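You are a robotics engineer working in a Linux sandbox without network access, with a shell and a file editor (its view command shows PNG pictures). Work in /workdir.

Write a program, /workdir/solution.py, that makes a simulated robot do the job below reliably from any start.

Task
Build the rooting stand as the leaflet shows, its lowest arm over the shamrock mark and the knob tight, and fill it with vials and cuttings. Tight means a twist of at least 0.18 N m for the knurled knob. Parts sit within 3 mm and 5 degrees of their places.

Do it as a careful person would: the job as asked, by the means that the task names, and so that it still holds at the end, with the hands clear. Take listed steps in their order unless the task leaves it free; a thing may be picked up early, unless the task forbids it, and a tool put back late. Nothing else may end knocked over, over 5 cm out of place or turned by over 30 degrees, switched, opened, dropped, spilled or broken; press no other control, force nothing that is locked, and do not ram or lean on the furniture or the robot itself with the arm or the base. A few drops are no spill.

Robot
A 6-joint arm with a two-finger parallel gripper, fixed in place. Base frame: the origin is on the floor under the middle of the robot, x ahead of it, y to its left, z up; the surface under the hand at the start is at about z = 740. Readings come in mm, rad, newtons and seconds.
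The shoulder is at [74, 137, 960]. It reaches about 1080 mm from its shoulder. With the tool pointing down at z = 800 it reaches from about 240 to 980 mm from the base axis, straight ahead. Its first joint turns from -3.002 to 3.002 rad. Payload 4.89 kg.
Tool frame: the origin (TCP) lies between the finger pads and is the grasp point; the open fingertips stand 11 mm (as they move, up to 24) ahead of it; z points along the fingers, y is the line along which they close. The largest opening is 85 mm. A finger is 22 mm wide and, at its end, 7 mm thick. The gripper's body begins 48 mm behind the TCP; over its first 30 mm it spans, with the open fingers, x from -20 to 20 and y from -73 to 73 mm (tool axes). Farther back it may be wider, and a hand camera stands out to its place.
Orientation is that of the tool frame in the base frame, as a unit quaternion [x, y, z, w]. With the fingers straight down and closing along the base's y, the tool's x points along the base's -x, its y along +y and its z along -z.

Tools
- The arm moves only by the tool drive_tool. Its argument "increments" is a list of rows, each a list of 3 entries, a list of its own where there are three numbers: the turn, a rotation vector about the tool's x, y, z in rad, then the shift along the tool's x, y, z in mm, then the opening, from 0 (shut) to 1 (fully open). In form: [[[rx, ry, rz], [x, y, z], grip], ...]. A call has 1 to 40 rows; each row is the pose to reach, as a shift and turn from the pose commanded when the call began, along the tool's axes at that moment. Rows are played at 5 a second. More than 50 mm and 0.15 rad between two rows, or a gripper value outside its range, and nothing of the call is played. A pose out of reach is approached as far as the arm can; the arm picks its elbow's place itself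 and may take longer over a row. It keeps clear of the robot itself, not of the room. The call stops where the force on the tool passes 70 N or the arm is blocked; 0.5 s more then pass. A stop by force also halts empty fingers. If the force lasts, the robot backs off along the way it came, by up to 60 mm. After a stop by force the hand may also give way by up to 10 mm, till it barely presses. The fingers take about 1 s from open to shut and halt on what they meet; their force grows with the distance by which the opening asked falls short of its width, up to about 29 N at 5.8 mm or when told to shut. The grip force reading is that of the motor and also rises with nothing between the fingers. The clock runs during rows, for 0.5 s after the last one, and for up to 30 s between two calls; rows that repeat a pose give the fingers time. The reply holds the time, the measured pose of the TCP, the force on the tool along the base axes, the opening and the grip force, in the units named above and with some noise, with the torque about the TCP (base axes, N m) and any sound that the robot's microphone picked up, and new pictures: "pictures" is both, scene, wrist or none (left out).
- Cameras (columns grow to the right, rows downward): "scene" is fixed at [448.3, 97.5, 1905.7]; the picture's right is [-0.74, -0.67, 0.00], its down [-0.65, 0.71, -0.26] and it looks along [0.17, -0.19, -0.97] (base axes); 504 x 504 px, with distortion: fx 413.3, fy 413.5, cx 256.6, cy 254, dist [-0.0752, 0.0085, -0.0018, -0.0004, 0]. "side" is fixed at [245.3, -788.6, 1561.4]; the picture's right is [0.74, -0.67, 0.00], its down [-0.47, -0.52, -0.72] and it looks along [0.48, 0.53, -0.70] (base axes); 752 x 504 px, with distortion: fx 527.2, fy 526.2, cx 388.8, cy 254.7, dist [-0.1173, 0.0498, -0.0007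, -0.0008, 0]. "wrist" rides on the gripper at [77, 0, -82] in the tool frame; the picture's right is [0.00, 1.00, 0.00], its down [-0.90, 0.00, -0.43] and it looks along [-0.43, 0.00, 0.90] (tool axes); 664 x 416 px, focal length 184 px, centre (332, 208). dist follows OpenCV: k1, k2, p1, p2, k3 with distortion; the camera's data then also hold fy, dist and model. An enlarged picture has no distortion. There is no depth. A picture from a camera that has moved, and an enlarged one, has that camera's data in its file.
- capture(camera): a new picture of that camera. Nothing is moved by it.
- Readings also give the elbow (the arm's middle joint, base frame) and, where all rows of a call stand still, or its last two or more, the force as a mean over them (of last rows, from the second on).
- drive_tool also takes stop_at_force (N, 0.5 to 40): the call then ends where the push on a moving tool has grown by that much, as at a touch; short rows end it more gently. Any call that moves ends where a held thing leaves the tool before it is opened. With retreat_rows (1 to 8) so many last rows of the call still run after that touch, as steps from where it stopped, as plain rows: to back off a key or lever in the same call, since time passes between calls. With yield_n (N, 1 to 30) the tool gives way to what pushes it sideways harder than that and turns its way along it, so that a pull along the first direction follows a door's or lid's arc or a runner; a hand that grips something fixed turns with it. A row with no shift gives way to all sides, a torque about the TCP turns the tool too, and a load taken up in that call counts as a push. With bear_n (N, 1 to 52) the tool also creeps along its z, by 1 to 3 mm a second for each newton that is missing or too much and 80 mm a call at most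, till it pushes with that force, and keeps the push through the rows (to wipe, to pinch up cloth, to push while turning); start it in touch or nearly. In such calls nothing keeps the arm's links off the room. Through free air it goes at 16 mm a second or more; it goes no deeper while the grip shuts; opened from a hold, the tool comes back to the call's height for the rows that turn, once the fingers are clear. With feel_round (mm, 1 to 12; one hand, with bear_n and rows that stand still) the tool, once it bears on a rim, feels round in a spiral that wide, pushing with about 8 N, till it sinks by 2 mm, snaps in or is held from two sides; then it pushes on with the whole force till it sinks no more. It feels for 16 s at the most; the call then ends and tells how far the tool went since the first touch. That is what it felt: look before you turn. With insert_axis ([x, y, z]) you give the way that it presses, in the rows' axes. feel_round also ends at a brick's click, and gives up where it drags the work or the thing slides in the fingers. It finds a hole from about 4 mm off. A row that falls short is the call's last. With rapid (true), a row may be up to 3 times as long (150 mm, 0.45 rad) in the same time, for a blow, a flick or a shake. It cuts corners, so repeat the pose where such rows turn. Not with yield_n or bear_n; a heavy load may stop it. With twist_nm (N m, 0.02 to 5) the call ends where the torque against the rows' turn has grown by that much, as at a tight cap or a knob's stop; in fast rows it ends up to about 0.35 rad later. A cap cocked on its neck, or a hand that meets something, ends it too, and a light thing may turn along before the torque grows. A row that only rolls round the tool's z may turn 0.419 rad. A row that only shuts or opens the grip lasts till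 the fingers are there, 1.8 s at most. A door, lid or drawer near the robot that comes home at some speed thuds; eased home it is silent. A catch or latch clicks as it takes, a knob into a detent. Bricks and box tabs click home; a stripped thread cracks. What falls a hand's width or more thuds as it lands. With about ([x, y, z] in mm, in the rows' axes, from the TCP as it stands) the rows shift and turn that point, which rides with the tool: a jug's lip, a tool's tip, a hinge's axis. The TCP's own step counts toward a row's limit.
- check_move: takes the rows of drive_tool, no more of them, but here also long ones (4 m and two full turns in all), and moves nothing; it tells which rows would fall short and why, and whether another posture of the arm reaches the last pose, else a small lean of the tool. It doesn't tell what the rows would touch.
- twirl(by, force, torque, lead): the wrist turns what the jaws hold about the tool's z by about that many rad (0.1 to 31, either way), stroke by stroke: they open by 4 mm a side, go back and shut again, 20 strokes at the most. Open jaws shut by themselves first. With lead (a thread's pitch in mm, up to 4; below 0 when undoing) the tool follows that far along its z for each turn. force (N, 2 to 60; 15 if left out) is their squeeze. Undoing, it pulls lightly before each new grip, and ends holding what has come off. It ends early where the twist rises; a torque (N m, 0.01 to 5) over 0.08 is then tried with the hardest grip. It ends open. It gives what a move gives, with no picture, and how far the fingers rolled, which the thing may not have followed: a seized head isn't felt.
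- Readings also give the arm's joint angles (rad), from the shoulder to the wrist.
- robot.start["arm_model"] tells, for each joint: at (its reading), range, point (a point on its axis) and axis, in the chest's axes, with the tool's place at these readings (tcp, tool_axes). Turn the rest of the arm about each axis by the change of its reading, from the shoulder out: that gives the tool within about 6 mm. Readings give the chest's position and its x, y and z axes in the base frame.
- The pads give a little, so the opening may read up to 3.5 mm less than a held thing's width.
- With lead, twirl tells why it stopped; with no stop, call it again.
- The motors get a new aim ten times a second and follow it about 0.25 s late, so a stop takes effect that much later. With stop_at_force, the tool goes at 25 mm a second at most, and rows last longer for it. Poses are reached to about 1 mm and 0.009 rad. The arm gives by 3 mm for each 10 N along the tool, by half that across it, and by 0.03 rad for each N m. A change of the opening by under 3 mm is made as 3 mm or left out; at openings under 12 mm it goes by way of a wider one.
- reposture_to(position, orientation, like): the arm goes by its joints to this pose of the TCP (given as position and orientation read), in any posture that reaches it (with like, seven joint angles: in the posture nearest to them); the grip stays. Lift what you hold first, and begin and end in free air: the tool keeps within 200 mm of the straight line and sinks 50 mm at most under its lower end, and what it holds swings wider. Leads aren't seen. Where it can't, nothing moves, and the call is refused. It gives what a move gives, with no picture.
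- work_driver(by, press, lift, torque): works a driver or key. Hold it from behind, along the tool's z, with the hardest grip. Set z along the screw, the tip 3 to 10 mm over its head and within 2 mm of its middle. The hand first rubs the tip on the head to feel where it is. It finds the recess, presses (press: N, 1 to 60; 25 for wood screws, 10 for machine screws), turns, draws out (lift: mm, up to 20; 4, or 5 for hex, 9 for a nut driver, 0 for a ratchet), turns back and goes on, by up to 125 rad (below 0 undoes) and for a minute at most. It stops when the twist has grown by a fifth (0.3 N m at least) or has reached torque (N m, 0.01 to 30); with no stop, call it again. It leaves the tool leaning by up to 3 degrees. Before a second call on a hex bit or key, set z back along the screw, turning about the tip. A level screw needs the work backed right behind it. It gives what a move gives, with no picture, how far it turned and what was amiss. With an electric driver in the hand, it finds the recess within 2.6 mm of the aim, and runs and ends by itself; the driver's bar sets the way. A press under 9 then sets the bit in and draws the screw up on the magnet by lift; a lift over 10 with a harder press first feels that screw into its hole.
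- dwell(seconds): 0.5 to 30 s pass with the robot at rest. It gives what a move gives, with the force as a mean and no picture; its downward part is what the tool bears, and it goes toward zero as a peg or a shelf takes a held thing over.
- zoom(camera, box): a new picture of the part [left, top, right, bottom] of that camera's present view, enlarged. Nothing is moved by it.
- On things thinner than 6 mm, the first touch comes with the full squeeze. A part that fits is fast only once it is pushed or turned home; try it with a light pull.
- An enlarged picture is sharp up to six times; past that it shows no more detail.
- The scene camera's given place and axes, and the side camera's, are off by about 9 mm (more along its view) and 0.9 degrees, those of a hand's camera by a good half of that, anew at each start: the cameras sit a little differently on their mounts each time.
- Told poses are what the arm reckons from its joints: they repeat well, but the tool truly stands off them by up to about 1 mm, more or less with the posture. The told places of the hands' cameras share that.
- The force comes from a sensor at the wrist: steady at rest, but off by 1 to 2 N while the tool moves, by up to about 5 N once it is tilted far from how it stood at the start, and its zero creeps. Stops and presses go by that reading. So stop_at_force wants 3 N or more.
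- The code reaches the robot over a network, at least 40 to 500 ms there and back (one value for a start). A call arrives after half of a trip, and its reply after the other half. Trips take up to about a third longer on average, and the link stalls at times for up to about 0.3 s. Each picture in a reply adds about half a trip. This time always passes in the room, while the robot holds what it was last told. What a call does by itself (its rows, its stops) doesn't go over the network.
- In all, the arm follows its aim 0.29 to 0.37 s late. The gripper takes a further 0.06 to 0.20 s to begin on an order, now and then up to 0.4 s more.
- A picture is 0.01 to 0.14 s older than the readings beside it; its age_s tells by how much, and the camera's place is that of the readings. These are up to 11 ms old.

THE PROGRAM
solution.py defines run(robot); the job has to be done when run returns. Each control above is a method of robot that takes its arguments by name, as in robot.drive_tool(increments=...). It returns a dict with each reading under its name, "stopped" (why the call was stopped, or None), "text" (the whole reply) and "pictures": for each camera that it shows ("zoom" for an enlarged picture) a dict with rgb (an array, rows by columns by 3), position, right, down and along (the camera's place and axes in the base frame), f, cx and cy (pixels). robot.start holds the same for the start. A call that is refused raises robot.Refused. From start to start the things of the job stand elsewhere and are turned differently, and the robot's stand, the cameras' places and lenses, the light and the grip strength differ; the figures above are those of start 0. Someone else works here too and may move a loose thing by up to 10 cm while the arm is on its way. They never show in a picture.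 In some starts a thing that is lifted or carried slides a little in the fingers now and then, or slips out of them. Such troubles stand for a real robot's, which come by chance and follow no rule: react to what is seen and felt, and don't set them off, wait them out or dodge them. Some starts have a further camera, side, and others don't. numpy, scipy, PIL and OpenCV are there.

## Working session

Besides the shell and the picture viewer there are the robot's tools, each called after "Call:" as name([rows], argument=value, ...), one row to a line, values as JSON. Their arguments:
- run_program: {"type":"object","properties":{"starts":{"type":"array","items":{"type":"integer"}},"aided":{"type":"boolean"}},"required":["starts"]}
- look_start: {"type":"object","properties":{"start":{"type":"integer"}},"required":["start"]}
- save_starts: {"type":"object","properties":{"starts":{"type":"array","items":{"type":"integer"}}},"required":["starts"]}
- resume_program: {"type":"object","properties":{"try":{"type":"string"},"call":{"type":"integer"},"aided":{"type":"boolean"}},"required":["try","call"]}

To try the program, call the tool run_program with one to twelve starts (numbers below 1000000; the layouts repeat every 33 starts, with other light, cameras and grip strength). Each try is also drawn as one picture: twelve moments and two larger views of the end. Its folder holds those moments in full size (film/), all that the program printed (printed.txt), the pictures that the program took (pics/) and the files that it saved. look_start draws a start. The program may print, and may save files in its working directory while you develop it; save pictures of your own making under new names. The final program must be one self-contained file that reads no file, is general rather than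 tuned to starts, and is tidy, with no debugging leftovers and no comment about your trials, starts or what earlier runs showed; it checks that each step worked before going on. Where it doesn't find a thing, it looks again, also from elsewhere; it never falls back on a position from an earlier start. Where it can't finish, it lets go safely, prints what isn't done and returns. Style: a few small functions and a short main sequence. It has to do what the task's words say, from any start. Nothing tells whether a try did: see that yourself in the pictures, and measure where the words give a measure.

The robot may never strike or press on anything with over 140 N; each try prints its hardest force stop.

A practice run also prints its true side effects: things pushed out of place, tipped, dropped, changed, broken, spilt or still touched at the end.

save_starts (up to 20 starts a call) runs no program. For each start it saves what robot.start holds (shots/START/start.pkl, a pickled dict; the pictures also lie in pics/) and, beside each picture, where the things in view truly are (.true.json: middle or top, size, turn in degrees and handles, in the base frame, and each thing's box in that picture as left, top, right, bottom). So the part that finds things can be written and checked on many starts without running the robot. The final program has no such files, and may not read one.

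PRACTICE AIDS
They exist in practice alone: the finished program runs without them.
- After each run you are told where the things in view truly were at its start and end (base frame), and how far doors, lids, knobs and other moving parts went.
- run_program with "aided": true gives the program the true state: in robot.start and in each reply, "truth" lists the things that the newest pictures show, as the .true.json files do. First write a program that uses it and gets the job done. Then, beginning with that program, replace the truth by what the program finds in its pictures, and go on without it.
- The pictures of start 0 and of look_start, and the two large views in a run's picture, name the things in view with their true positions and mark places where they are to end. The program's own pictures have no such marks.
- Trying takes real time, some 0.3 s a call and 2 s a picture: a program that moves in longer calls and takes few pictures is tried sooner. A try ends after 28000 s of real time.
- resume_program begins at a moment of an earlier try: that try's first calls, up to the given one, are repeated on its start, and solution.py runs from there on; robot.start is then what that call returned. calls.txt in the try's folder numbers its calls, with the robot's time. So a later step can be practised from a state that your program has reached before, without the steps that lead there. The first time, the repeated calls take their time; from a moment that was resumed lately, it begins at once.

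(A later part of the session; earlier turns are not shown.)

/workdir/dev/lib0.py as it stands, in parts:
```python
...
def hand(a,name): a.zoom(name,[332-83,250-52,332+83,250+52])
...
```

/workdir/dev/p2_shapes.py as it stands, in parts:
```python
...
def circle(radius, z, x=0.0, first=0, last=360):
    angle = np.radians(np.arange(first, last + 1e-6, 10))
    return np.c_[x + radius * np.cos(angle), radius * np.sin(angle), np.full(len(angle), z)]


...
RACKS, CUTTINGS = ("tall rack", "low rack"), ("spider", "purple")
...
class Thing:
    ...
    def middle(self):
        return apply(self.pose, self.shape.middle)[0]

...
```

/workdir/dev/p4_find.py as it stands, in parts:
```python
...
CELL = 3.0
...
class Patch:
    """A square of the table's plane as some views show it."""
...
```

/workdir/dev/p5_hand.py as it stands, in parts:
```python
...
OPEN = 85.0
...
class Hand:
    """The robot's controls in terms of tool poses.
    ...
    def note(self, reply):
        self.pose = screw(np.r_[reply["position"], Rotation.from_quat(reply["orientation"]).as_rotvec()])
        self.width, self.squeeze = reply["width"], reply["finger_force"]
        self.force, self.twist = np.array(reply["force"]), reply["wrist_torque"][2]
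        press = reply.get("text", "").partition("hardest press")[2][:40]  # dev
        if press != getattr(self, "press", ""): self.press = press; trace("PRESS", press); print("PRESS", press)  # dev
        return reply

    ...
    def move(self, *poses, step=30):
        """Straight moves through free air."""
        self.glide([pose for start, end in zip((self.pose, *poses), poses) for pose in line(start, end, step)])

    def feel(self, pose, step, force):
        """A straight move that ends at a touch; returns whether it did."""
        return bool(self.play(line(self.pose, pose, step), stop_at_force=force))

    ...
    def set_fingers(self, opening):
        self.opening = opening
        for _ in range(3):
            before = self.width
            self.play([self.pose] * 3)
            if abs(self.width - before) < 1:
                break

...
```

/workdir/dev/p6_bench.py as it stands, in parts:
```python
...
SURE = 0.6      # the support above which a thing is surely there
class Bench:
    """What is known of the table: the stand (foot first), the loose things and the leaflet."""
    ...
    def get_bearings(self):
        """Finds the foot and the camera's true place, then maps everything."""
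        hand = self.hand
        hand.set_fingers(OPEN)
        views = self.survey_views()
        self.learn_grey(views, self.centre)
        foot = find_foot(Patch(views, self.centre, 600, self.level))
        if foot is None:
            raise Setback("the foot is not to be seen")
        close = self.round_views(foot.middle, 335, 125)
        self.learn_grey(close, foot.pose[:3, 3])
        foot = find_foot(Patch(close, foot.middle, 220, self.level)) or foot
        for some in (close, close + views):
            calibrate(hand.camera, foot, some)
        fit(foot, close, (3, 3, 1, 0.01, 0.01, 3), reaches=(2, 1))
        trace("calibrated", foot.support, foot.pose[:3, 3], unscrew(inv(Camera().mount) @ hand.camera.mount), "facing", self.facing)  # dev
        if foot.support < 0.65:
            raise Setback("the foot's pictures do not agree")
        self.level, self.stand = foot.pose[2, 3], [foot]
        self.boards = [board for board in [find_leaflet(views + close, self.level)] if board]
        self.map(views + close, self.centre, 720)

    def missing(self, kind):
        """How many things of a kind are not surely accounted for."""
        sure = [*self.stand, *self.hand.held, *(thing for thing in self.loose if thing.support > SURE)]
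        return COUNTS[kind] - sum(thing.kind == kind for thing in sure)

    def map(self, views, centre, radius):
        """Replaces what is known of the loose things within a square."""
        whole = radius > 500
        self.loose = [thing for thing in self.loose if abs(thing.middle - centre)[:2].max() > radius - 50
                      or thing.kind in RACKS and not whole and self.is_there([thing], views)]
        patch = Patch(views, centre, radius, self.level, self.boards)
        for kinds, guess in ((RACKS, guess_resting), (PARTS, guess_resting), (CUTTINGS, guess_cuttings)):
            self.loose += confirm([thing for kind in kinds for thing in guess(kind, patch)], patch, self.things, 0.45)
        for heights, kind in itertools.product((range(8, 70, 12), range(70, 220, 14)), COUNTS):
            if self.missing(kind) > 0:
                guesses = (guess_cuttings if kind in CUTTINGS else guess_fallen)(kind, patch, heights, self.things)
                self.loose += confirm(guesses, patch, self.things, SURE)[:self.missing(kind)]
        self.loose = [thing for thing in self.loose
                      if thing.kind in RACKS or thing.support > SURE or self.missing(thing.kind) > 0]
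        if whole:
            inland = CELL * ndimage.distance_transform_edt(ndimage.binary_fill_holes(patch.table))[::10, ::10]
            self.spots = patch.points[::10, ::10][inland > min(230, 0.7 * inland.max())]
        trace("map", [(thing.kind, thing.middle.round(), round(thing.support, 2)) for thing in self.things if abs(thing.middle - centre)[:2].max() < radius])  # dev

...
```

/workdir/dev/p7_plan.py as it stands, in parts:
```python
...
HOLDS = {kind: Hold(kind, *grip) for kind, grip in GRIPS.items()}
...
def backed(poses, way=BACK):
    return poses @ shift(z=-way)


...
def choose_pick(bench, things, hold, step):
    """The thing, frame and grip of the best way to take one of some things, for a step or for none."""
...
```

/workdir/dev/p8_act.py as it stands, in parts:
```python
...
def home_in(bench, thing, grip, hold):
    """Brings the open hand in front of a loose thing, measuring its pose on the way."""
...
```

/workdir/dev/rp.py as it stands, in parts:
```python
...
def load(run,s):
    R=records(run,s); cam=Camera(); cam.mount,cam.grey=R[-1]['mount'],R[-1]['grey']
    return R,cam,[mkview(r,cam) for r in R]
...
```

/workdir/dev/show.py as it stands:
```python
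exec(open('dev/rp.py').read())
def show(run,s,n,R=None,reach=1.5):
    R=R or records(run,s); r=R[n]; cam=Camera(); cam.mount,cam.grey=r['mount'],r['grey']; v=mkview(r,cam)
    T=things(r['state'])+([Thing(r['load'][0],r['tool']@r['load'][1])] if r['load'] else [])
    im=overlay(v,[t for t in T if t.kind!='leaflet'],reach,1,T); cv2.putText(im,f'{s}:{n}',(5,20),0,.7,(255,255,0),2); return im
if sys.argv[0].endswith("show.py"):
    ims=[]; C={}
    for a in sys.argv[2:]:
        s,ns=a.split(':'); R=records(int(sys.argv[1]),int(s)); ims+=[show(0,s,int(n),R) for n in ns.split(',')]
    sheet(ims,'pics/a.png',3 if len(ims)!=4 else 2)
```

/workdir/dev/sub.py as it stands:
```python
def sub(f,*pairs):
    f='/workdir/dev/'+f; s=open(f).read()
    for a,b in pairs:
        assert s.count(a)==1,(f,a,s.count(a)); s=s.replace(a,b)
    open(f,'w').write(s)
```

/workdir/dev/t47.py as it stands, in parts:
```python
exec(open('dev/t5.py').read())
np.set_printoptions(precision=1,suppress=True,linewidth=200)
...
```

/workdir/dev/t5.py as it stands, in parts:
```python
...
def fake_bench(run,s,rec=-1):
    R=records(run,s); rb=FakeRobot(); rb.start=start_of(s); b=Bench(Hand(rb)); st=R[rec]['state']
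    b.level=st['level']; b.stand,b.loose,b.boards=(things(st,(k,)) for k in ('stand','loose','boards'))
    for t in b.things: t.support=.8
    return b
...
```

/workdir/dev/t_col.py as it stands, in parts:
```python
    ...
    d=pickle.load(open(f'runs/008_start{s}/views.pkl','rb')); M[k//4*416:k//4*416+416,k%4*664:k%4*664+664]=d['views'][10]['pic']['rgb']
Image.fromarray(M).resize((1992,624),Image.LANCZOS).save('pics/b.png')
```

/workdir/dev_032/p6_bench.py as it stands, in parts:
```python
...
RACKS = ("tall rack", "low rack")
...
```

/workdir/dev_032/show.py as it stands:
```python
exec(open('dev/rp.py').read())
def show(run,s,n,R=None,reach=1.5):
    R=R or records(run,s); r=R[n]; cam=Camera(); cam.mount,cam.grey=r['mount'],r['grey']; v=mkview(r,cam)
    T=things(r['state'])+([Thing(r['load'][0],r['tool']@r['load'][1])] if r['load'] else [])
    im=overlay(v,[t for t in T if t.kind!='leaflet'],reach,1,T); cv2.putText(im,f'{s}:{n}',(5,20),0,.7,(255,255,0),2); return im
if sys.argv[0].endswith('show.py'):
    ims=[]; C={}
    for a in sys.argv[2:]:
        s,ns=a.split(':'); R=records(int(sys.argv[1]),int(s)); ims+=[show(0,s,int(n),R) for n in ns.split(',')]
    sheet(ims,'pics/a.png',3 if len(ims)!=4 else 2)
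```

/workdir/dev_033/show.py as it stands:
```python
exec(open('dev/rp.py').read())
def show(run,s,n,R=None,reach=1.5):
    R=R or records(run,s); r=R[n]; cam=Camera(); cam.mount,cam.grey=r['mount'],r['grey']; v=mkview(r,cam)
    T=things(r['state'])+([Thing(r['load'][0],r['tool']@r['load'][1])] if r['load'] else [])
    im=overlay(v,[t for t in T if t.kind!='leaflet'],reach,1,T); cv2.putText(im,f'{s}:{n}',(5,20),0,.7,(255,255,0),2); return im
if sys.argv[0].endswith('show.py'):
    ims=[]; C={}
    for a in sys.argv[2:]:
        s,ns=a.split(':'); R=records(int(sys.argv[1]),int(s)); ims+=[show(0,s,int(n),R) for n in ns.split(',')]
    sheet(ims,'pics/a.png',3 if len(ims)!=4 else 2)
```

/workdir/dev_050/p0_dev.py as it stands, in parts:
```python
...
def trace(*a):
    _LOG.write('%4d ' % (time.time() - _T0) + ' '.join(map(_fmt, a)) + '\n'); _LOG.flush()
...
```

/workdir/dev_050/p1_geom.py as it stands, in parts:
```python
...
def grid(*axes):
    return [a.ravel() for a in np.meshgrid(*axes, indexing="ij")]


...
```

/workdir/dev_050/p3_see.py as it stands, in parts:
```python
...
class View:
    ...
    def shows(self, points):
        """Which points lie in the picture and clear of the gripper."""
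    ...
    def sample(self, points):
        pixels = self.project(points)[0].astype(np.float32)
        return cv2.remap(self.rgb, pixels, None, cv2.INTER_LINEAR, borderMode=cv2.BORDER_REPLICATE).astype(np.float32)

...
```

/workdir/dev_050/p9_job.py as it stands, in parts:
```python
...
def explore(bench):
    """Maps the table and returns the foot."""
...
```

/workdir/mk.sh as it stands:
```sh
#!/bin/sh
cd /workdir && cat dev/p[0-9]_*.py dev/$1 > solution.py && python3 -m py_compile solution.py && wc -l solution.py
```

View /workdir/runs/051_start99/film.png

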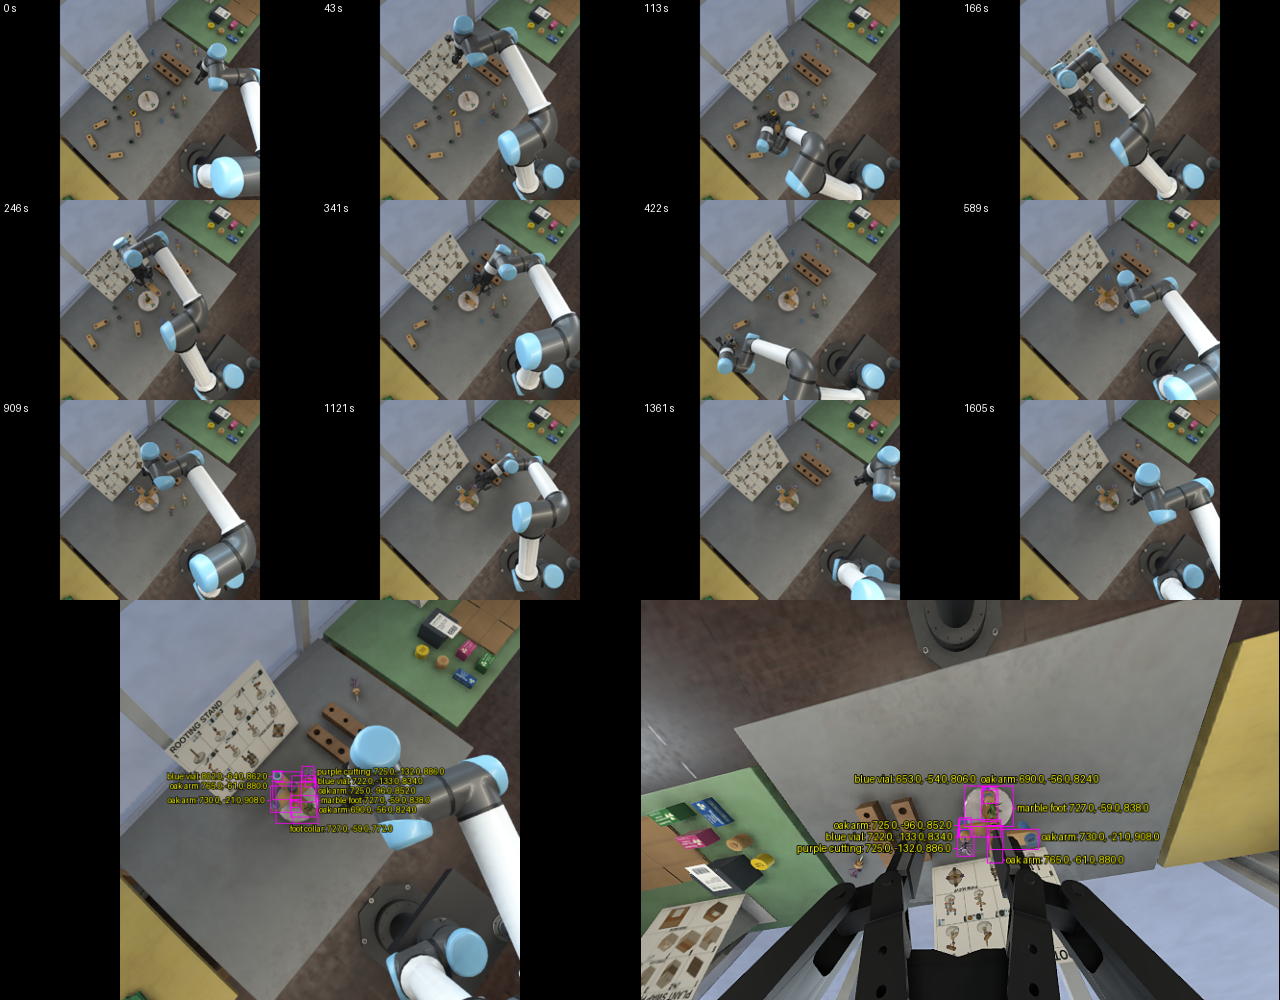

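```bash
cd /workdir && cat runs/051_start99/trace.txt | awk '/STEP 17 spider 0/{p=1} /STEP 17 spider 1/{p=0} p' | cut -c1-260; cat > dev/t48.py <<'E'
import re,glob,numpy as np
rows=[]
for f in sorted(glob.glob('runs/05*_start*/trace.txt')):
    L=[l for l in open(f) if ' view ' not in l]
    for i,l in enumerate(L):
        m=re.match(r'\s*\d+ pinch ([\d.]+) ([\d.]+)',l)
        if m:
            w=[re.search(r' w ([\d.]+) ([\d.]+) t ([\d.]+)',x) for x in L[i-4:i]]
            if all(w): rows.append((f[5:-10],float(m[1]),[float(x[1]) for x in w],[float(x[2]) for x in w],np.diff([float(x[3]) for x in w]).round(1),float(m[2])))
print(len(rows))
A=np.array([[r[2][1]-r[1]-7,r[2][2]-r[1]-3.5,r[2][3]-r[1],r[5]-r[1],r[3][3]] for r in rows])
print(np.percentile(A,[0,2,10,50,90,98,100],axis=0).round(1))
for r,a in zip(rows,A):
    if abs(a[:2]).max()>1 or a[2]<-.6 or a[2]>1.2 or a[4]>2.5: print(r)
E
python3 dev/t48.py
```

```text
2011 STEP 17 spider 0
2012 choice spider [715.0, -611.0, 754.0] cost 13.13 grip 1.07 place inf tilt -90 at [15.0, 0.0, 13.0]
2016   play 21 [644.40 -681.30 892.80] miss [-1.29, 0.48, 0.79] [-0.01, -0.02, -0.29] F [-0.1, 1.1, 0.4] T [-0.13 0.01 0.00] w 40.00 0.10 t 1131.50  
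2017 view 128
2017 homing 0.81 True [1.42, -0.03, 0.37] []
2018   play 6 [707.00 -601.50 813.50] miss [-0.3, 0.75, -0.56] [0.07, 0.08, 0.19] F [-0.6, 0.3, 0.6] T [-0.01 -0.05 0.01] w 40.00 0.10 t 1133.90  
2019 view 129
2019 homing 0.81 True [0.32, 0.19, 1.71] []
2019   play 3 [706.60 -604.60 799.40] miss [-0.19, -0.61, 0.14] [-0.12, -0.1, -0.14] F [-0.5, 0.8, 1.3] T [-0.08 -0.04 -0.01] w 40.00 0.00 t 1135.70  
2021   play 8 5 [710.80 -606.50 769.80] miss [-0.24, 0.3, 0.08] [-0.12, -0.1, -0.14] F [-0.6, 0.7, 1.3] T [-0.07 -0.05 0.01] w 40.00 0.00 t 1138.20  
2022   play 3 [710.90 -606.30 769.70] miss [0.07, 0.21, 0.09] [0.0, 0.0, 0.0] F [-0.6, 0.7, 1.2] T [-0.08 -0.05 0.00] w 32.10 0.00 t 1140.00  
2023   play 3 [710.90 -606.30 769.70] miss [0.0, -0.0, 0.0] [0.0, 0.0, 0.0] F [-0.5, 0.5, 1.1] T [-0.06 -0.06 0.00] w 28.00 0.10 t 1141.50  
2024   play 3 [710.90 -606.30 769.70] miss [0.0, -0.0, 0.0] [0.0, 0.0, 0.0] F [-0.8, 0.4, 1.2] T [-0.03 -0.08 0.01] w 25.20 0.70 t 1142.90  
2032 pinch 24.70 25.20 True
2036   play 10 12 [710.70 -605.90 814.30] miss [0.47, 0.16, 0.34] [0.0, 0.0, 0.0] F [-0.5, 0.8, 0.8] T [-0.10 -0.06 0.00] w 25.20 0.90 t 1152.90  
2037 view 130
2037 load 0.84 0.84 [-1.08, 0.64, 1.47] [-0.0, -0.2, 0.78]
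2037 put down spider [337.17, -534.11, 752.55] 0.05
2043   play 21 [344.20 -524.90 816.60] miss [-1.59, 0.3, -1.31] [-0.05, 0.09, 0.31] F [0.7, 0.4, 1.9] T [-0.10 0.08 0.02] w 25.20 0.40 t 1158.50  
2048   play 20 4 [343.50 -525.80 766.60] miss [-1.32, 1.21, -8.34] [-0.05, 0.09, 0.31] F [0.4, 1.1, 3.2] T [-0.17 0.07 0.02] w 25.20 0.00 t 1163.00 stopped in row 19: the force on the tool changed by as much as was asked; the commanded pose now lies on the row
2050   play 3 [343.50 -525.80 766.60] miss [0.0, 0.0, 0.0] [0.0, -0.0, -0.0] F [0.7, 0.5, 2.0] T [-0.12 0.09 0.03] w 48.00 0.00 t 1164.90  
2051   play 3 [343.50 -525.80 766.60] miss [0.0, 0.0, 0.0] [0.0, -0.0, -0.0] F [0.6, 0.9, 2.2] T [-0.16 0.07 0.02] w 48.00 0.10 t 1166.30  
2052   play 7 [345.20 -532.80 810.80] miss [-0.07, -0.17, 0.22] [0.0, -0.0, -0.0] F [0.3, 0.5, 1.3] T [-0.07 0.05 0.00] w 48.00 0.00 t 1168.60  
2055   play 19 [396.20 -505.40 935.70] miss [-0.27, -0.67, -0.57] [-0.16, 0.33, -0.16] F [-0.1, 0.4, 0.9] T [-0.09 -0.04 -0.02] w 48.00 0.00 t 1173.40  
2056   play 12 [419.60 -476.50 1003.30] miss [0.12, 0.07, 0.17] [0.0, -0.0, 0.0] F [0.0, 0.3, 0.9] T [-0.03 -0.02 -0.02] w 48.00 0.10 t 1176.70  
2057 view 131
2059   play 9 [374.60 -414.40 994.50] miss [0.62, 0.11, 0.51] [-0.14, -0.55, -0.11] F [0.0, 0.3, 1.1] T [-0.02 -0.01 -0.02] w 48.00 0.10 t 1179.60  
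2060 view 132
2062   play 9 [303.10 -445.50 1003.50] miss [-0.3, -0.64, -0.03] [0.02, 0.26, -0.06] F [0.1, 0.8, 1.3] T [-0.10 0.04 -0.02] w 48.00 0.00 t 1182.60  
2063 view 133
2065   play 15 [271.50 -560.70 1003.30] miss [0.31, 0.36, 0.17] [-0.03, -0.36, 0.03] F [-0.1, 0.9, 1.1] T [-0.11 0.00 0.01] w 48.00 0.00 t 1186.80  
2066 view 134
2071 map []
116
[[-0.6 -0.7 -3.4 -1.1  0. ]
 [-0.6 -0.5 -0.1 -0.1  0. ]
 [-0.4 -0.2  0.1  0.1  0.2]
 [ 0.1  0.1  0.5  0.4  0.8]
 [ 0.3  0.6  0.9  0.6  1.6]
 [ 0.7  0.7  3.4  0.9  2.3]
 [ 0.8  0.7  8.9  0.9 21.8]]
('050_start72', 24.7, [40.0, 32.0, 28.1, 24.0], [0.2, 0.1, 0.1, 2.9], array([1.8, 1.4, 1.3]), 23.6)
('050_start75', 24.7, [40.0, 32.1, 28.1, 28.1], [0.0, 0.1, 0.1, 0.4], array([1.5, 1.2, 1.6]), 25.1)
('050_start80', 24.7, [40.0, 31.9, 28.0, 28.8], [0.0, 0.0, 0.1, 1.0], array([1.8, 1.4, 1.8]), 25.5)
('051_start100', 24.7, [40.0, 32.0, 28.2, 33.6], [0.1, 0.1, 0.1, 1.3], array([1.6, 1.3, 1.8]), 25.6)
('051_start105', 24.7, [40.0, 32.0, 28.0, 26.0], [0.1, 0.1, 0.1, 2.4], array([1.5, 1.2, 1.7]), 25.2)
('051_start110', 24.2, [40.4, 31.2, 27.2, 27.6], [0.0, 0.0, 0.0, 0.9], array([1.9, 1.6, 1.9]), 24.8)
('051_start117', 24.7, [39.9, 31.9, 28.1, 21.3], [0.1, 0.2, 0.1, 21.8], array([1.6, 1.4, 1.5]), 24.7)
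```

```bash
cd /workdir && cat > dev/t42.py <<'E'
exec(open('dev/t5.py').read())
import warnings; warnings.simplefilter('ignore')
run,s=map(int,sys.argv[1].split(':')); marks=eval(sys.argv[2]) if len(sys.argv)>2 else []
R,cam,V=load(run,s); n=next(k for k,r in enumerate(R) if r['state'] and r['state']['loose']); b=fake_bench(run,s,n)
views=V[:n]
c=np.r_[np.mean([t.middle for t in b.loose],0)[:2],b.level]; P=Patch(views,c,720,b.level,b.boards)
S=[]
for v in views:
    sh=v.shows(P.points); x=v.sample(P.points); x[~sh]=np.nan; S.append(x)
im=np.nan_to_num(np.nanmedian(S,0)).astype(np.uint8)
im[P.table]=im[P.table]*[.8,.8,1]
def px(p): return tuple(int(v) for v in ((np.array(p[:2])-c[:2]+720)/3))
inland = CELL * ndimage.distance_transform_edt(ndimage.binary_fill_holes(P.table))[::10, ::10]
for x in P.points[::10, ::10][inland > min(230, 0.7 * inland.max())]: cv2.circle(im,px(x),1,(255,0,0),-1)
for p in [(60,0)]+marks: cv2.circle(im,px(p),5,(0,255,0),2)
cv2.imwrite('pics/b.png',np.hstack([im,np.repeat((P.grey*255).astype(np.uint8)[...,None],3,2)])[::-1,:,::-1])
E
python3 dev/t42.py 51:99 "[(337,-534),(624,-932)]"; python3 dev/show.py 51 99:131,132,133,134
```

```text
(no output)
```

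View /workdir/pics/b.png

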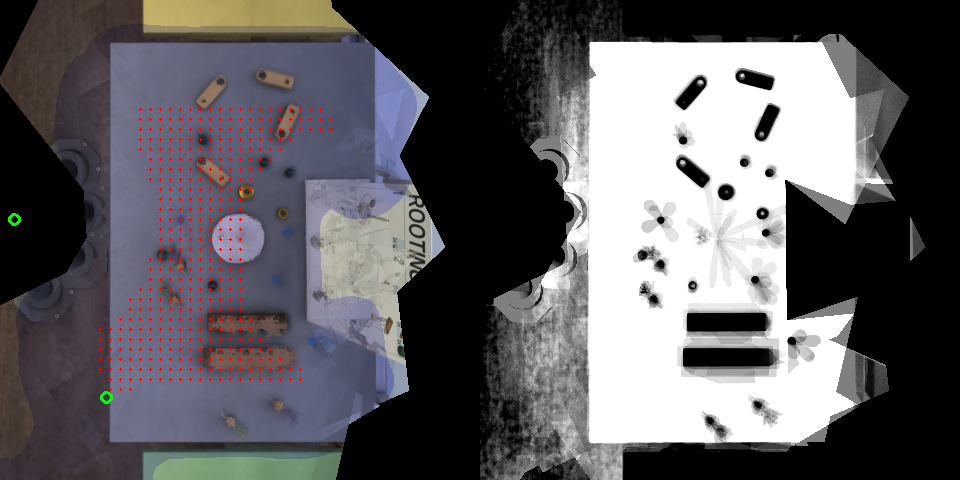

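View /workdir/pics/a.png

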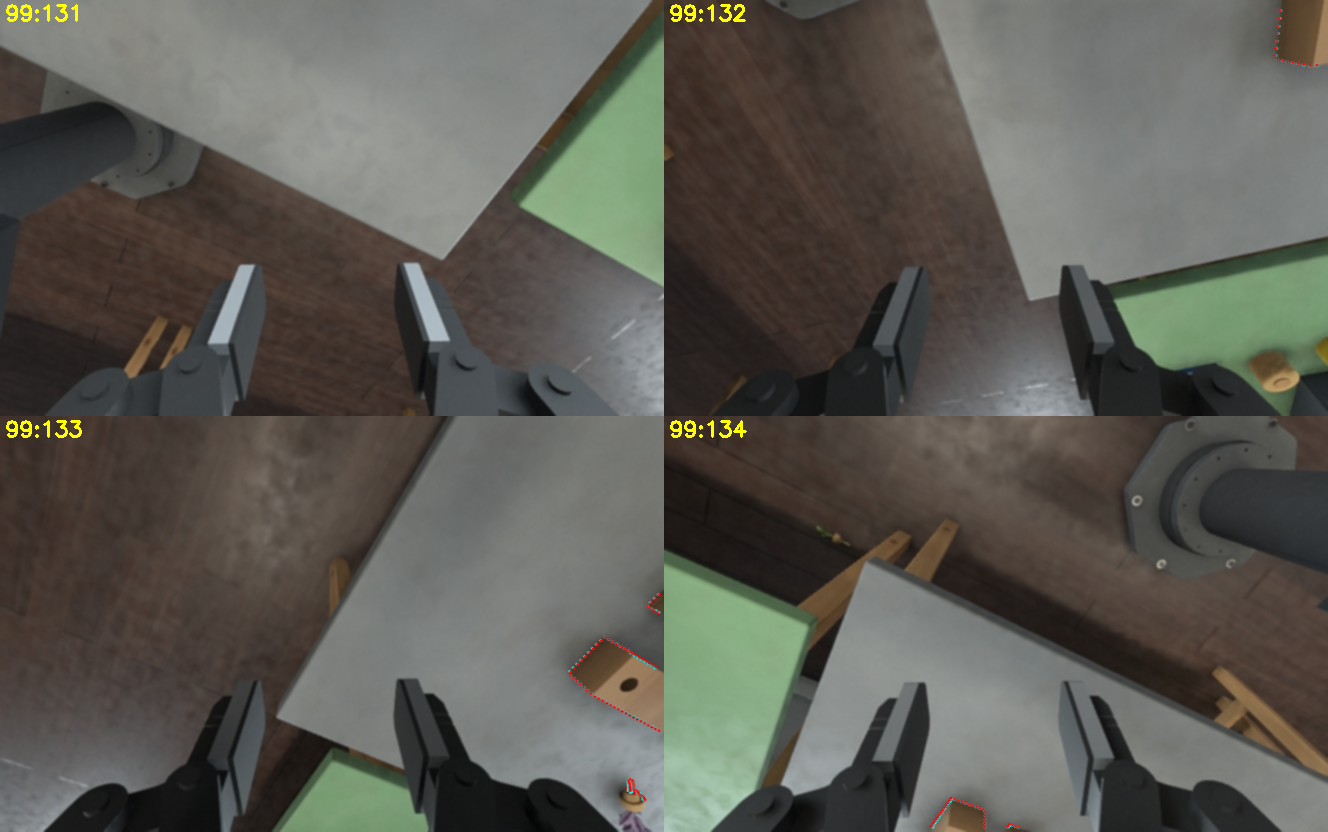

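```bash
cd /workdir && python3 - <<'E'
exec(open('dev/sub.py').read())
sub('p6_bench.py',
('''        if whole:
            inland = CELL * ndimage.distance_transform_edt(ndimage.binary_fill_holes(patch.table))[::10, ::10]
            self.spots = patch.points[::10, ::10][inland > min(230, 0.7 * inland.max())]
''',''),
('''        whole = radius > 500
''',''),
('''thing.kind in RACKS and not whole and self.is_there''','''thing.kind in RACKS and radius < 500 and self.is_there'''),
('''        self.map(views + close, self.centre, 720)
''','''        self.map(views + close, self.centre, 720)
        self.spots = self.inner_spots()

    def inner_spots(self):
        """Places well inside the area over which the things are spread, and so far from the table's edges."""
        corners = np.vstack([self.stand[0].cloud, *(thing.middle for thing in self.things if thing.support > SURE)])
        sides = ConvexHull(corners[:, :2]).equations
        spots = self.centre + np.stack(grid(*[np.arange(-720, 720, 30.0)] * 2, [0]), -1)
        depth = -(spots[:, :2] @ sides[:, :2].T + sides[:, 2]).max(1)
        return np.insert(spots[depth > 0.35 * depth.max(), :2], 2, self.level, axis=1)
'''))
E
cat > dev/t49.py <<'E'
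exec(open('dev/t5.py').read())
import warnings; warnings.simplefilter('ignore')
ims=[]
for a in sys.argv[1:]:
    run,s=map(int,a.split(':'))
    R,cam,V=load(run,s); n=next(k for k,r in enumerate(R) if r['state'] and r['state']['loose']); b=fake_bench(run,s,n)
    c=b.centre=np.r_[np.mean([t.middle for t in b.loose],0)[:2],b.level]; P=Patch([],c,660,b.level)
    S=[]
    for v in V[:n]:
        sh=v.shows(P.points); x=v.sample(P.points); x[~sh]=np.nan; S.append(x)
    im=np.nan_to_num(np.nanmedian(S,0)).astype(np.uint8)
    def px(p): return tuple(int(v) for v in ((np.array(p[:2])-c[:2]+660)/3))
    for x in b.inner_spots(): cv2.circle(im,px(x),1,(255,0,0),-1)
    cv2.circle(im,px((60,0)),5,(0,255,0),2); cv2.circle(im,px((60,0)),213,(0,255,0),1); ims.append(cv2.resize(im[::-1,:,::-1],(330,330),interpolation=cv2.INTER_AREA))
cv2.imwrite('pics/b.png',np.vstack([np.hstack(ims[k:k+4]) for k in range(0,len(ims),4)]))
E
python3 dev/t49.py 51:99 51:80 51:100 51:101 51:104 51:105 51:108 51:110 51:114 51:115 51:117 51:74
for a in 050_start72 050_start75 050_start80 051_start100 051_start105 051_start110; do grep -v " view " runs/$a/trace.txt | grep -B1 " pinch " | grep -A1 "w 24.00 2.9\|w 28\.\|w 33\|w 26.0\|w 27.6" | cut -c1-250; done; grep -v " view " runs/05*/trace.txt | grep -B1 " pinch " | grep -c "left the tool"
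```

```text
2230   play 3 [299.60 -146.60 769.50] miss [0.02, 0.02, -0.1] [0.0, -0.0, -0.0] F [0.1, -0.2, 0.0] T [-0.02 0.02 -0.01] w 24.00 2.90 t 1133.60  
2235 pinch 24.70 23.60 [1.40 1.50 1.60 1.90 1.60 1.90]
2225   play 3 [790.70 662.70 771.80] miss [0.04, 0.02, -0.09] [0.05, 0.09, 0.1] F [-0.1, 0.7, -0.1] T [-0.07 -0.05 -0.03] w 28.10 0.40 t 1175.60 stopped in row 3: the held thing left the tool; the commanded pose is now the measured one 
2231 pinch 24.70 25.10 [2.00 0.30 0.50 1.20 0.80 0.90]
2206   play 3 [430.30 -419.60 784.80] miss [-0.03, -0.02, -0.09] [-0.0, 0.0, -0.0] F [-0.6, 1.1, 0.8] T [-0.18 0.03 -0.01] w 28.80 1.00 t 1109.20 stopped in row 3: the held thing left the tool; the commanded pose is now the measured one 
2212 pinch 24.70 25.50 [0.50 0.00 0.90 0.80 0.90 0.50]
1816   play 3 [339.60 214.20 769.00] miss [0.02, 0.02, -0.1] [0.0, 0.0, -0.0] F [-1.1, -0.5, -0.9] T [0.09 -0.15 0.03] w 33.60 1.30 t 1177.30 stopped in row 3: the held thing left the tool; the commanded pose is now the measured one 
1824 pinch 24.70 25.60 True
1959   play 3 [762.00 182.70 768.40] miss [-0.21, 0.03, -0.19] [-0.0, -0.0, -0.0] F [0.0, 0.4, 0.0] T [-0.05 0.00 -0.03] w 26.00 2.40 t 1170.90 stopped in row 3: the held thing left the tool; the commanded pose is now the measured one 
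1967 pinch 24.70 25.20 True
1905   play 3 [670.50 271.90 770.60] miss [0.11, 0.05, -0.08] [-0.03, 0.11, -0.0] F [0.1, -0.7, 1.5] T [0.11 -0.06 -0.04] w 27.60 0.90 t 1192.10 stopped in row 3: the held thing left the tool; the commanded pose is now the measured one 
1913 pinch 24.20 24.80 True
29
```

View /workdir/pics/b.png

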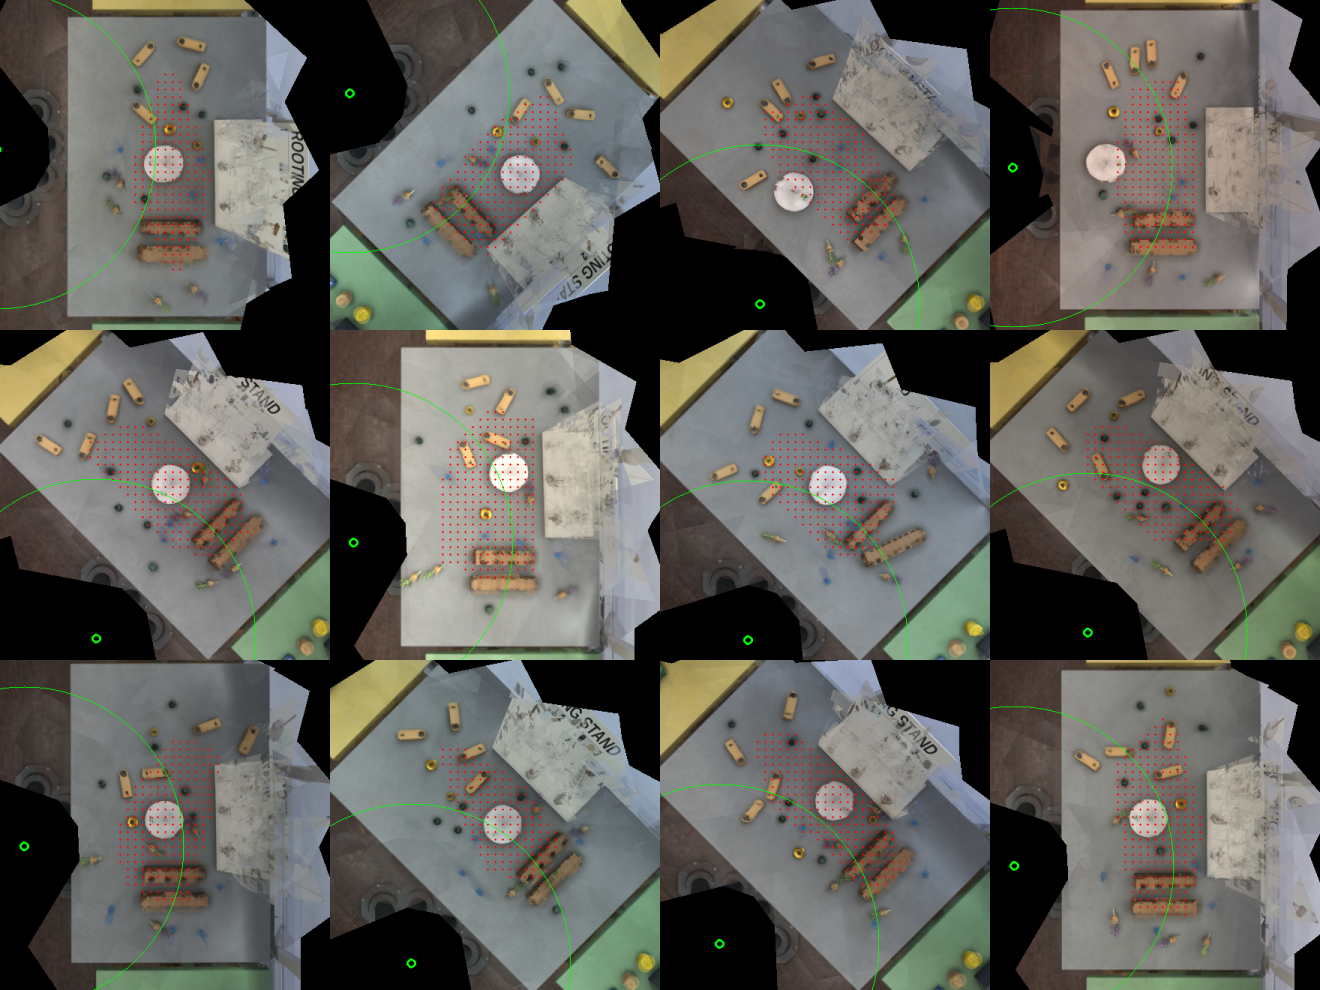

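```bash
cd /workdir && sed -i 's/depth > 0.35 \* depth.max()/depth > 0.25 * depth.max()/' dev/p6_bench.py && cat > dev/main_pinch.py <<'E'


def run(robot):
    global _BENCH
    bench = _BENCH = Bench(Hand(robot)); hand = bench.hand
    explore(bench)
    out = open("pinch.txt", "w")
    def rows(openings, dx=0.0):
        r = robot.drive_tool(increments=[[[0, 0, 0], [dx, 0, 0], o / OPEN] for o in openings]); hand.note(r)
        return "%.1f/%.1f%s@%.1f" % (r["width"], r["finger_force"], "A" if r["stopped"] else "", r["clock"] - t0[0])
    def peek():
        r = robot.check_move(increments=[[[0, 0, 0], [0, 0, 0], 0.3]])
        return "%.1f/%.1f@%.1f" % (r["width"], r["finger_force"], r["clock"] - t0[0]) if "width" in r else "-"
    def dw():
        r = robot.dwell(seconds=0.5)
        return "%.1f/%.1f" % (r["width"], r["finger_force"])
    t0 = [0]
    for thing in [t for t in bench.loose if t.kind in CUTTINGS][:3]:
        try:
            hold = HOLDS[thing.kind]
            thing, frame, grip = choose_pick(bench, [thing], hold, None)
            if thing is None: continue
            thing.pose, hand.opening = frame, hold.opening
            home_in(bench, thing, grip, hold)
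            tool = thing.pose @ grip
            hand.move(backed(tool, 30)); hand.feel(tool, 4, 5)
            print("CUT", thing.kind, thing.middle.round(), file=out)
            for k in range(36):
                v = k % 6; o = 24.7
                pre = {4: 27.9, 5: 31.0}.get(v, 28.2)
                rows([36] * 2); rows([pre] * 2); t0[0] = robot.dwell(seconds=0.5)["clock"]
                first = [lambda: rows([o] * 3), lambda: rows([o]), lambda: rows([o], 0.3 * (-1) ** (k // 6)), lambda: rows(np.linspace(pre, o, 9)[1:]), lambda: rows([o] * 8), lambda: rows([o] * 3)][v]()
                print(v, first, peek(), peek(), peek(), "|", dw(), dw(), "|", rows([o] * 3), dw(), file=out, flush=True)
            hand.set_fingers(40); hand.move(backed(hand.pose), step=10)
        except Setback as e:
            print(e)
E
cat dev/main.py; cat dev/p9_job.py | head -5; ./mk.sh main_pinch.py
```

```text
def run(robot):
    global _BENCH  # dev
    bench, steps = Bench(Hand(robot)), []
    _BENCH = bench  # dev
    try:
        steps = leaflet_steps(explore(bench))
        for step in steps:
            do_step(bench, step)
        review(bench, steps)
        print("The stand is built and filled.")
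    except (Unfinished, Setback, robot.Refused) as reason:
        missing = ", ".join(step.kind for step in steps if not step.thing) or "the check of the stand"
        print(f"Stopped, as {reason}. Not done: {missing if steps else 'the whole job'}.")
    withdraw(bench)


# ---------------------------------------------------------------- the job

# From the foot up: each part, the height of its seat over the table, and its turn from the shamrock.
1717 solution.py
```

Call:
run_program(starts=[117,100,105,72])

```text
start 117: the program ran to its end; ended at 1438 s after 1259 calls; force stops 0; side effects: none; picture: runs/052_start117/film.png
truly, at the start (base frame, mm): marble foot middle [515.0, 567.0, 838.0], turned 44.0 degrees; foot collar middle [375.0, 361.0, 746.0], turned 75.0 degrees; long sleeve middle [345.0, 804.0, 760.0], turned -143.0 degrees; oak arm middle [277.0, 629.0, 746.0], turned 73.0 degrees; spacer ring middle [105.0, 875.0, 748.0], turned 30.0 degrees; oak arm middle [191.0, 527.0, 746.0], turned -132.0 degrees; spacer ring middle [307.0, 497.0, 748.0], turned -71.0 degrees; oak arm middle [124.0, 760.0, 746.0], turned -57.0 degrees; spacer ring middle [334.0, 562.0, 748.0], turned -134.0 degrees; oak arm middle [340.0, 949.0, 746.0], turned 77.0 degrees; top washer middle [665.0, 495.0, 744.0], turned -2.0 degrees; blue vial middle [875.0, 273.0, 776.0], turned 34.0 degrees; spider plantlet middle [693.0, 121.0, 754.0], turned 61.0 degrees; blue vial middle [392.0, 463.0, 776.0], turned -13.0 degrees; purple cutting middle [686.0, 521.0, 753.0], turned -125.0 degrees; blue vial middle [674.0, 77.0, 776.0], turned -91.0 degrees
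truly, at the end (base frame, mm): marble foot middle [515.0, 567.0, 838.0], turned 44.0 degrees; foot collar middle [375.0, 361.0, 746.0], turned 75.0 degrees; long sleeve middle [345.0, 804.0, 760.0], turned -143.0 degrees; oak arm middle [277.0, 629.0, 746.0], turned 73.0 degrees; spacer ring middle [105.0, 875.0, 748.0], turned 30.0 degrees; oak arm middle [191.0, 527.0, 746.0], turned -132.0 degrees; spacer ring middle [307.0, 497.0, 748.0], turned -71.0 degrees; oak arm middle [124.0, 760.0, 746.0], turned -57.0 degrees; spacer ring middle [334.0, 562.0, 748.0], turned -134.0 degrees; oak arm middle [340.0, 949.0, 746.0], turned 77.0 degrees; top washer middle [665.0, 495.0, 744.0], turned -2.0 degrees; blue vial middle [875.0, 273.0, 776.0], turned 34.0 degrees; spider plantlet middle [692.0, 120.0, 754.0], turned 63.0 degrees; blue vial middle [392.0, 463.0, 776.0], turned -13.0 degrees; purple cutting middle [686.0, 521.0, 753.0], turned -125.0 degrees; blue vial middle [674.0, 77.0, 776.0], turned -91.0 degrees

start 100: the program ran to its end; ended at 1340 s after 1250 calls; force stops 0; side effects: none; picture: runs/052_start100/film.png
truly, at the start (base frame, mm): marble foot middle [199.0, 443.0, 838.0], turned 59.0 degrees; foot collar middle [-70.0, 802.0, 746.0], turned -43.0 degrees; long sleeve middle [270.0, 577.0, 760.0], turned -51.0 degrees; oak arm middle [106.0, 772.0, 746.0], turned 134.0 degrees; spacer ring middle [151.0, 678.0, 748.0], turned -129.0 degrees; oak arm middle [36.0, 490.0, 746.0], turned -149.0 degrees; spacer ring middle [283.0, 828.0, 748.0], turned 69.0 degrees; oak arm middle [150.0, 841.0, 746.0], turned -60.0 degrees; spacer ring middle [54.0, 625.0, 748.0], turned 68.0 degrees; oak arm middle [301.0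, 964.0, 746.0], turned -161.0 degrees; top washer middle [224.0, 749.0, 744.0], turned -156.0 degrees; blue vial middle [542.0, 185.0, 776.0], turned -3.0 degrees; spider plantlet middle [338.0, 206.0, 754.0], turned 149.0 degrees; blue vial middle [715.0, 416.0, 776.0], turned -77.0 degrees; purple cutting middle [508.0, 477.0, 770.0], turned -124.0 degrees; blue vial middle [383.0, 619.0, 776.0], turned 111.0 degrees
truly, at the end (base frame, mm): marble foot middle [199.0, 443.0, 838.0], turned 59.0 degrees; foot collar middle [-70.0, 802.0, 746.0], turned -43.0 degrees; long sleeve middle [270.0, 577.0, 760.0], turned -51.0 degrees; oak arm middle [106.0, 772.0, 746.0], turned 134.0 degrees; spacer ring middle [151.0, 678.0, 748.0], turned -129.0 degrees; oak arm middle [36.0, 490.0, 746.0], turned -149.0 degrees; spacer ring middle [283.0, 828.0, 748.0], turned 69.0 degrees; oak arm middle [150.0, 841.0, 746.0], turned -60.0 degrees; spacer ring middle [54.0, 625.0, 748.0], turned 68.0 degrees; oak arm middle [301.0, 964.0, 746.0], turned -161.0 degrees; top washer middle [224.0, 749.0, 744.0], turned -156.0 degrees; blue vial middle [542.0, 185.0, 776.0], turned -3.0 degrees; spider plantlet middle [339.0, 203.0, 754.0], turned 151.0 degrees; blue vial middle [715.0, 416.0, 776.0], turned -77.0 degrees; purple cutting middle [512.0, 474.0, 770.0], turned -125.0 degrees; blue vial middle [383.0, 619.0, 776.0], turned 111.0 degrees

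start 105: the program ran to its end; ended at 1261 s after 1259 calls; force stops 0; side effects: none; picture: runs/052_start105/film.png
truly, at the start (base frame, mm): marble foot middle [675.0, 275.0, 838.0], turned -89.0 degrees; foot collar middle [587.0, 112.0, 746.0], turned 84.0 degrees; long sleeve middle [843.0, 602.0, 760.0], turned 17.0 degrees; oak arm middle [544.0, 637.0, 746.0], turned -166.0 degrees; spacer ring middle [319.0, 404.0, 748.0], turned 102.0 degrees; oak arm middle [626.0, 406.0, 746.0], turned 158.0 degrees; spacer ring middle [745.0, 403.0, 748.0], turned -29.0 degrees; oak arm middle [665.0, 561.0, 746.0], turned 61.0 degrees; spacer ring middle [901.0, 529.0, 748.0], turned 146.0 degrees; oak arm middle [512.0, 350.0, 746.0], turned 112.0 degrees; top washer middle [521.0, 526.0, 744.0], turned 12.0 degrees; blue vial middle [436.0, 258.0, 776.0], turned 5.0 degrees; spider plantlet middle [293.0, -148.0, 754.0], turned 108.0 degrees; blue vial middle [582.0, 21.0, 776.0], turned -154.0 degrees; purple cutting middle [759.0, 188.0, 757.0], turned -170.0 degrees; blue vial middle [872.0, -53.0, 776.0], turned -81.0 degrees
truly, at the end (base frame, mm): marble foot middle [675.0, 275.0, 838.0], turned -89.0 degrees; foot collar middle [587.0, 112.0, 746.0], turned 84.0 degrees; long sleeve middle [843.0, 602.0, 760.0], turned 17.0 degrees; oak arm middle [544.0, 637.0, 746.0], turned -166.0 degrees; spacer ring middle [319.0, 404.0, 748.0], turned 102.0 degrees; oak arm middle [626.0, 406.0, 746.0], turned 158.0 degrees; spacer ring middle [745.0, 403.0, 748.0], turned -29.0 degrees; oak arm middle [665.0, 561.0, 746.0], turned 61.0 degrees; spacer ring middle [901.0, 529.0, 748.0], turned 146.0 degrees; oak arm middle [512.0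, 350.0, 746.0], turned 112.0 degrees; top washer middle [521.0, 526.0, 744.0], turned 12.0 degrees; blue vial middle [436.0, 258.0, 776.0], turned 5.0 degrees; spider plantlet middle [289.0, -150.0, 754.0], turned 88.0 degrees; blue vial middle [582.0, 21.0, 776.0], turned -154.0 degrees; purple cutting middle [759.0, 190.0, 757.0], turned -171.0 degrees; blue vial middle [872.0, -53.0, 776.0], turned -81.0 degrees

start 72: the program ran to its end; ended at 541 s after 464 calls; force stops 0; side effects: none; picture: runs/052_start72/film.png
truly, at the start (base frame, mm): marble foot middle [675.0, 275.0, 838.0], turned -89.0 degrees; foot collar middle [587.0, 112.0, 746.0], turned 84.0 degrees; long sleeve middle [843.0, 602.0, 760.0], turned 17.0 degrees; oak arm middle [544.0, 637.0, 746.0], turned -166.0 degrees; spacer ring middle [319.0, 404.0, 748.0], turned 102.0 degrees; oak arm middle [626.0, 406.0, 746.0], turned 158.0 degrees; spacer ring middle [745.0, 403.0, 748.0], turned -29.0 degrees; oak arm middle [665.0, 561.0, 746.0], turned 61.0 degrees; spacer ring middle [901.0, 529.0, 748.0], turned 146.0 degrees; oak arm middle [512.0, 350.0, 746.0], turned 112.0 degrees; top washer middle [521.0, 526.0, 744.0], turned 12.0 degrees; blue vial middle [436.0, 258.0, 776.0], turned 5.0 degrees; spider plantlet middle [293.0, -148.0, 754.0], turned 108.0 degrees; blue vial middle [582.0, 21.0, 776.0], turned -154.0 degrees; purple cutting middle [759.0, 188.0, 757.0], turned -170.0 degrees; blue vial middle [872.0, -53.0, 776.0], turned -81.0 degrees
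truly, at the end (base frame, mm): marble foot middle [675.0, 275.0, 838.0], turned -89.0 degrees; foot collar middle [587.0, 112.0, 746.0], turned 84.0 degrees; long sleeve middle [843.0, 602.0, 760.0], turned 17.0 degrees; oak arm middle [544.0, 637.0, 746.0], turned -166.0 degrees; spacer ring middle [319.0, 404.0, 748.0], turned 102.0 degrees; oak arm middle [626.0, 406.0, 746.0], turned 158.0 degrees; spacer ring middle [745.0, 403.0, 748.0], turned -29.0 degrees; oak arm middle [665.0, 561.0, 746.0], turned 61.0 degrees; spacer ring middle [901.0, 529.0, 748.0], turned 146.0 degrees; oak arm middle [512.0, 350.0, 746.0], turned 112.0 degrees; top washer middle [521.0, 526.0, 744.0], turned 12.0 degrees; blue vial middle [436.0, 258.0, 776.0], turned 5.0 degrees; spider plantlet middle [296.0, -71.0, 753.0], turned 105.0 degrees; blue vial middle [582.0, 21.0, 776.0], turned -154.0 degrees; purple cutting middle [759.0, 188.0, 757.0], turned -170.0 degrees; blue vial middle [872.0, -53.0, 776.0], turned -81.0 degrees
things are not where they were
the grip is not free after all
```

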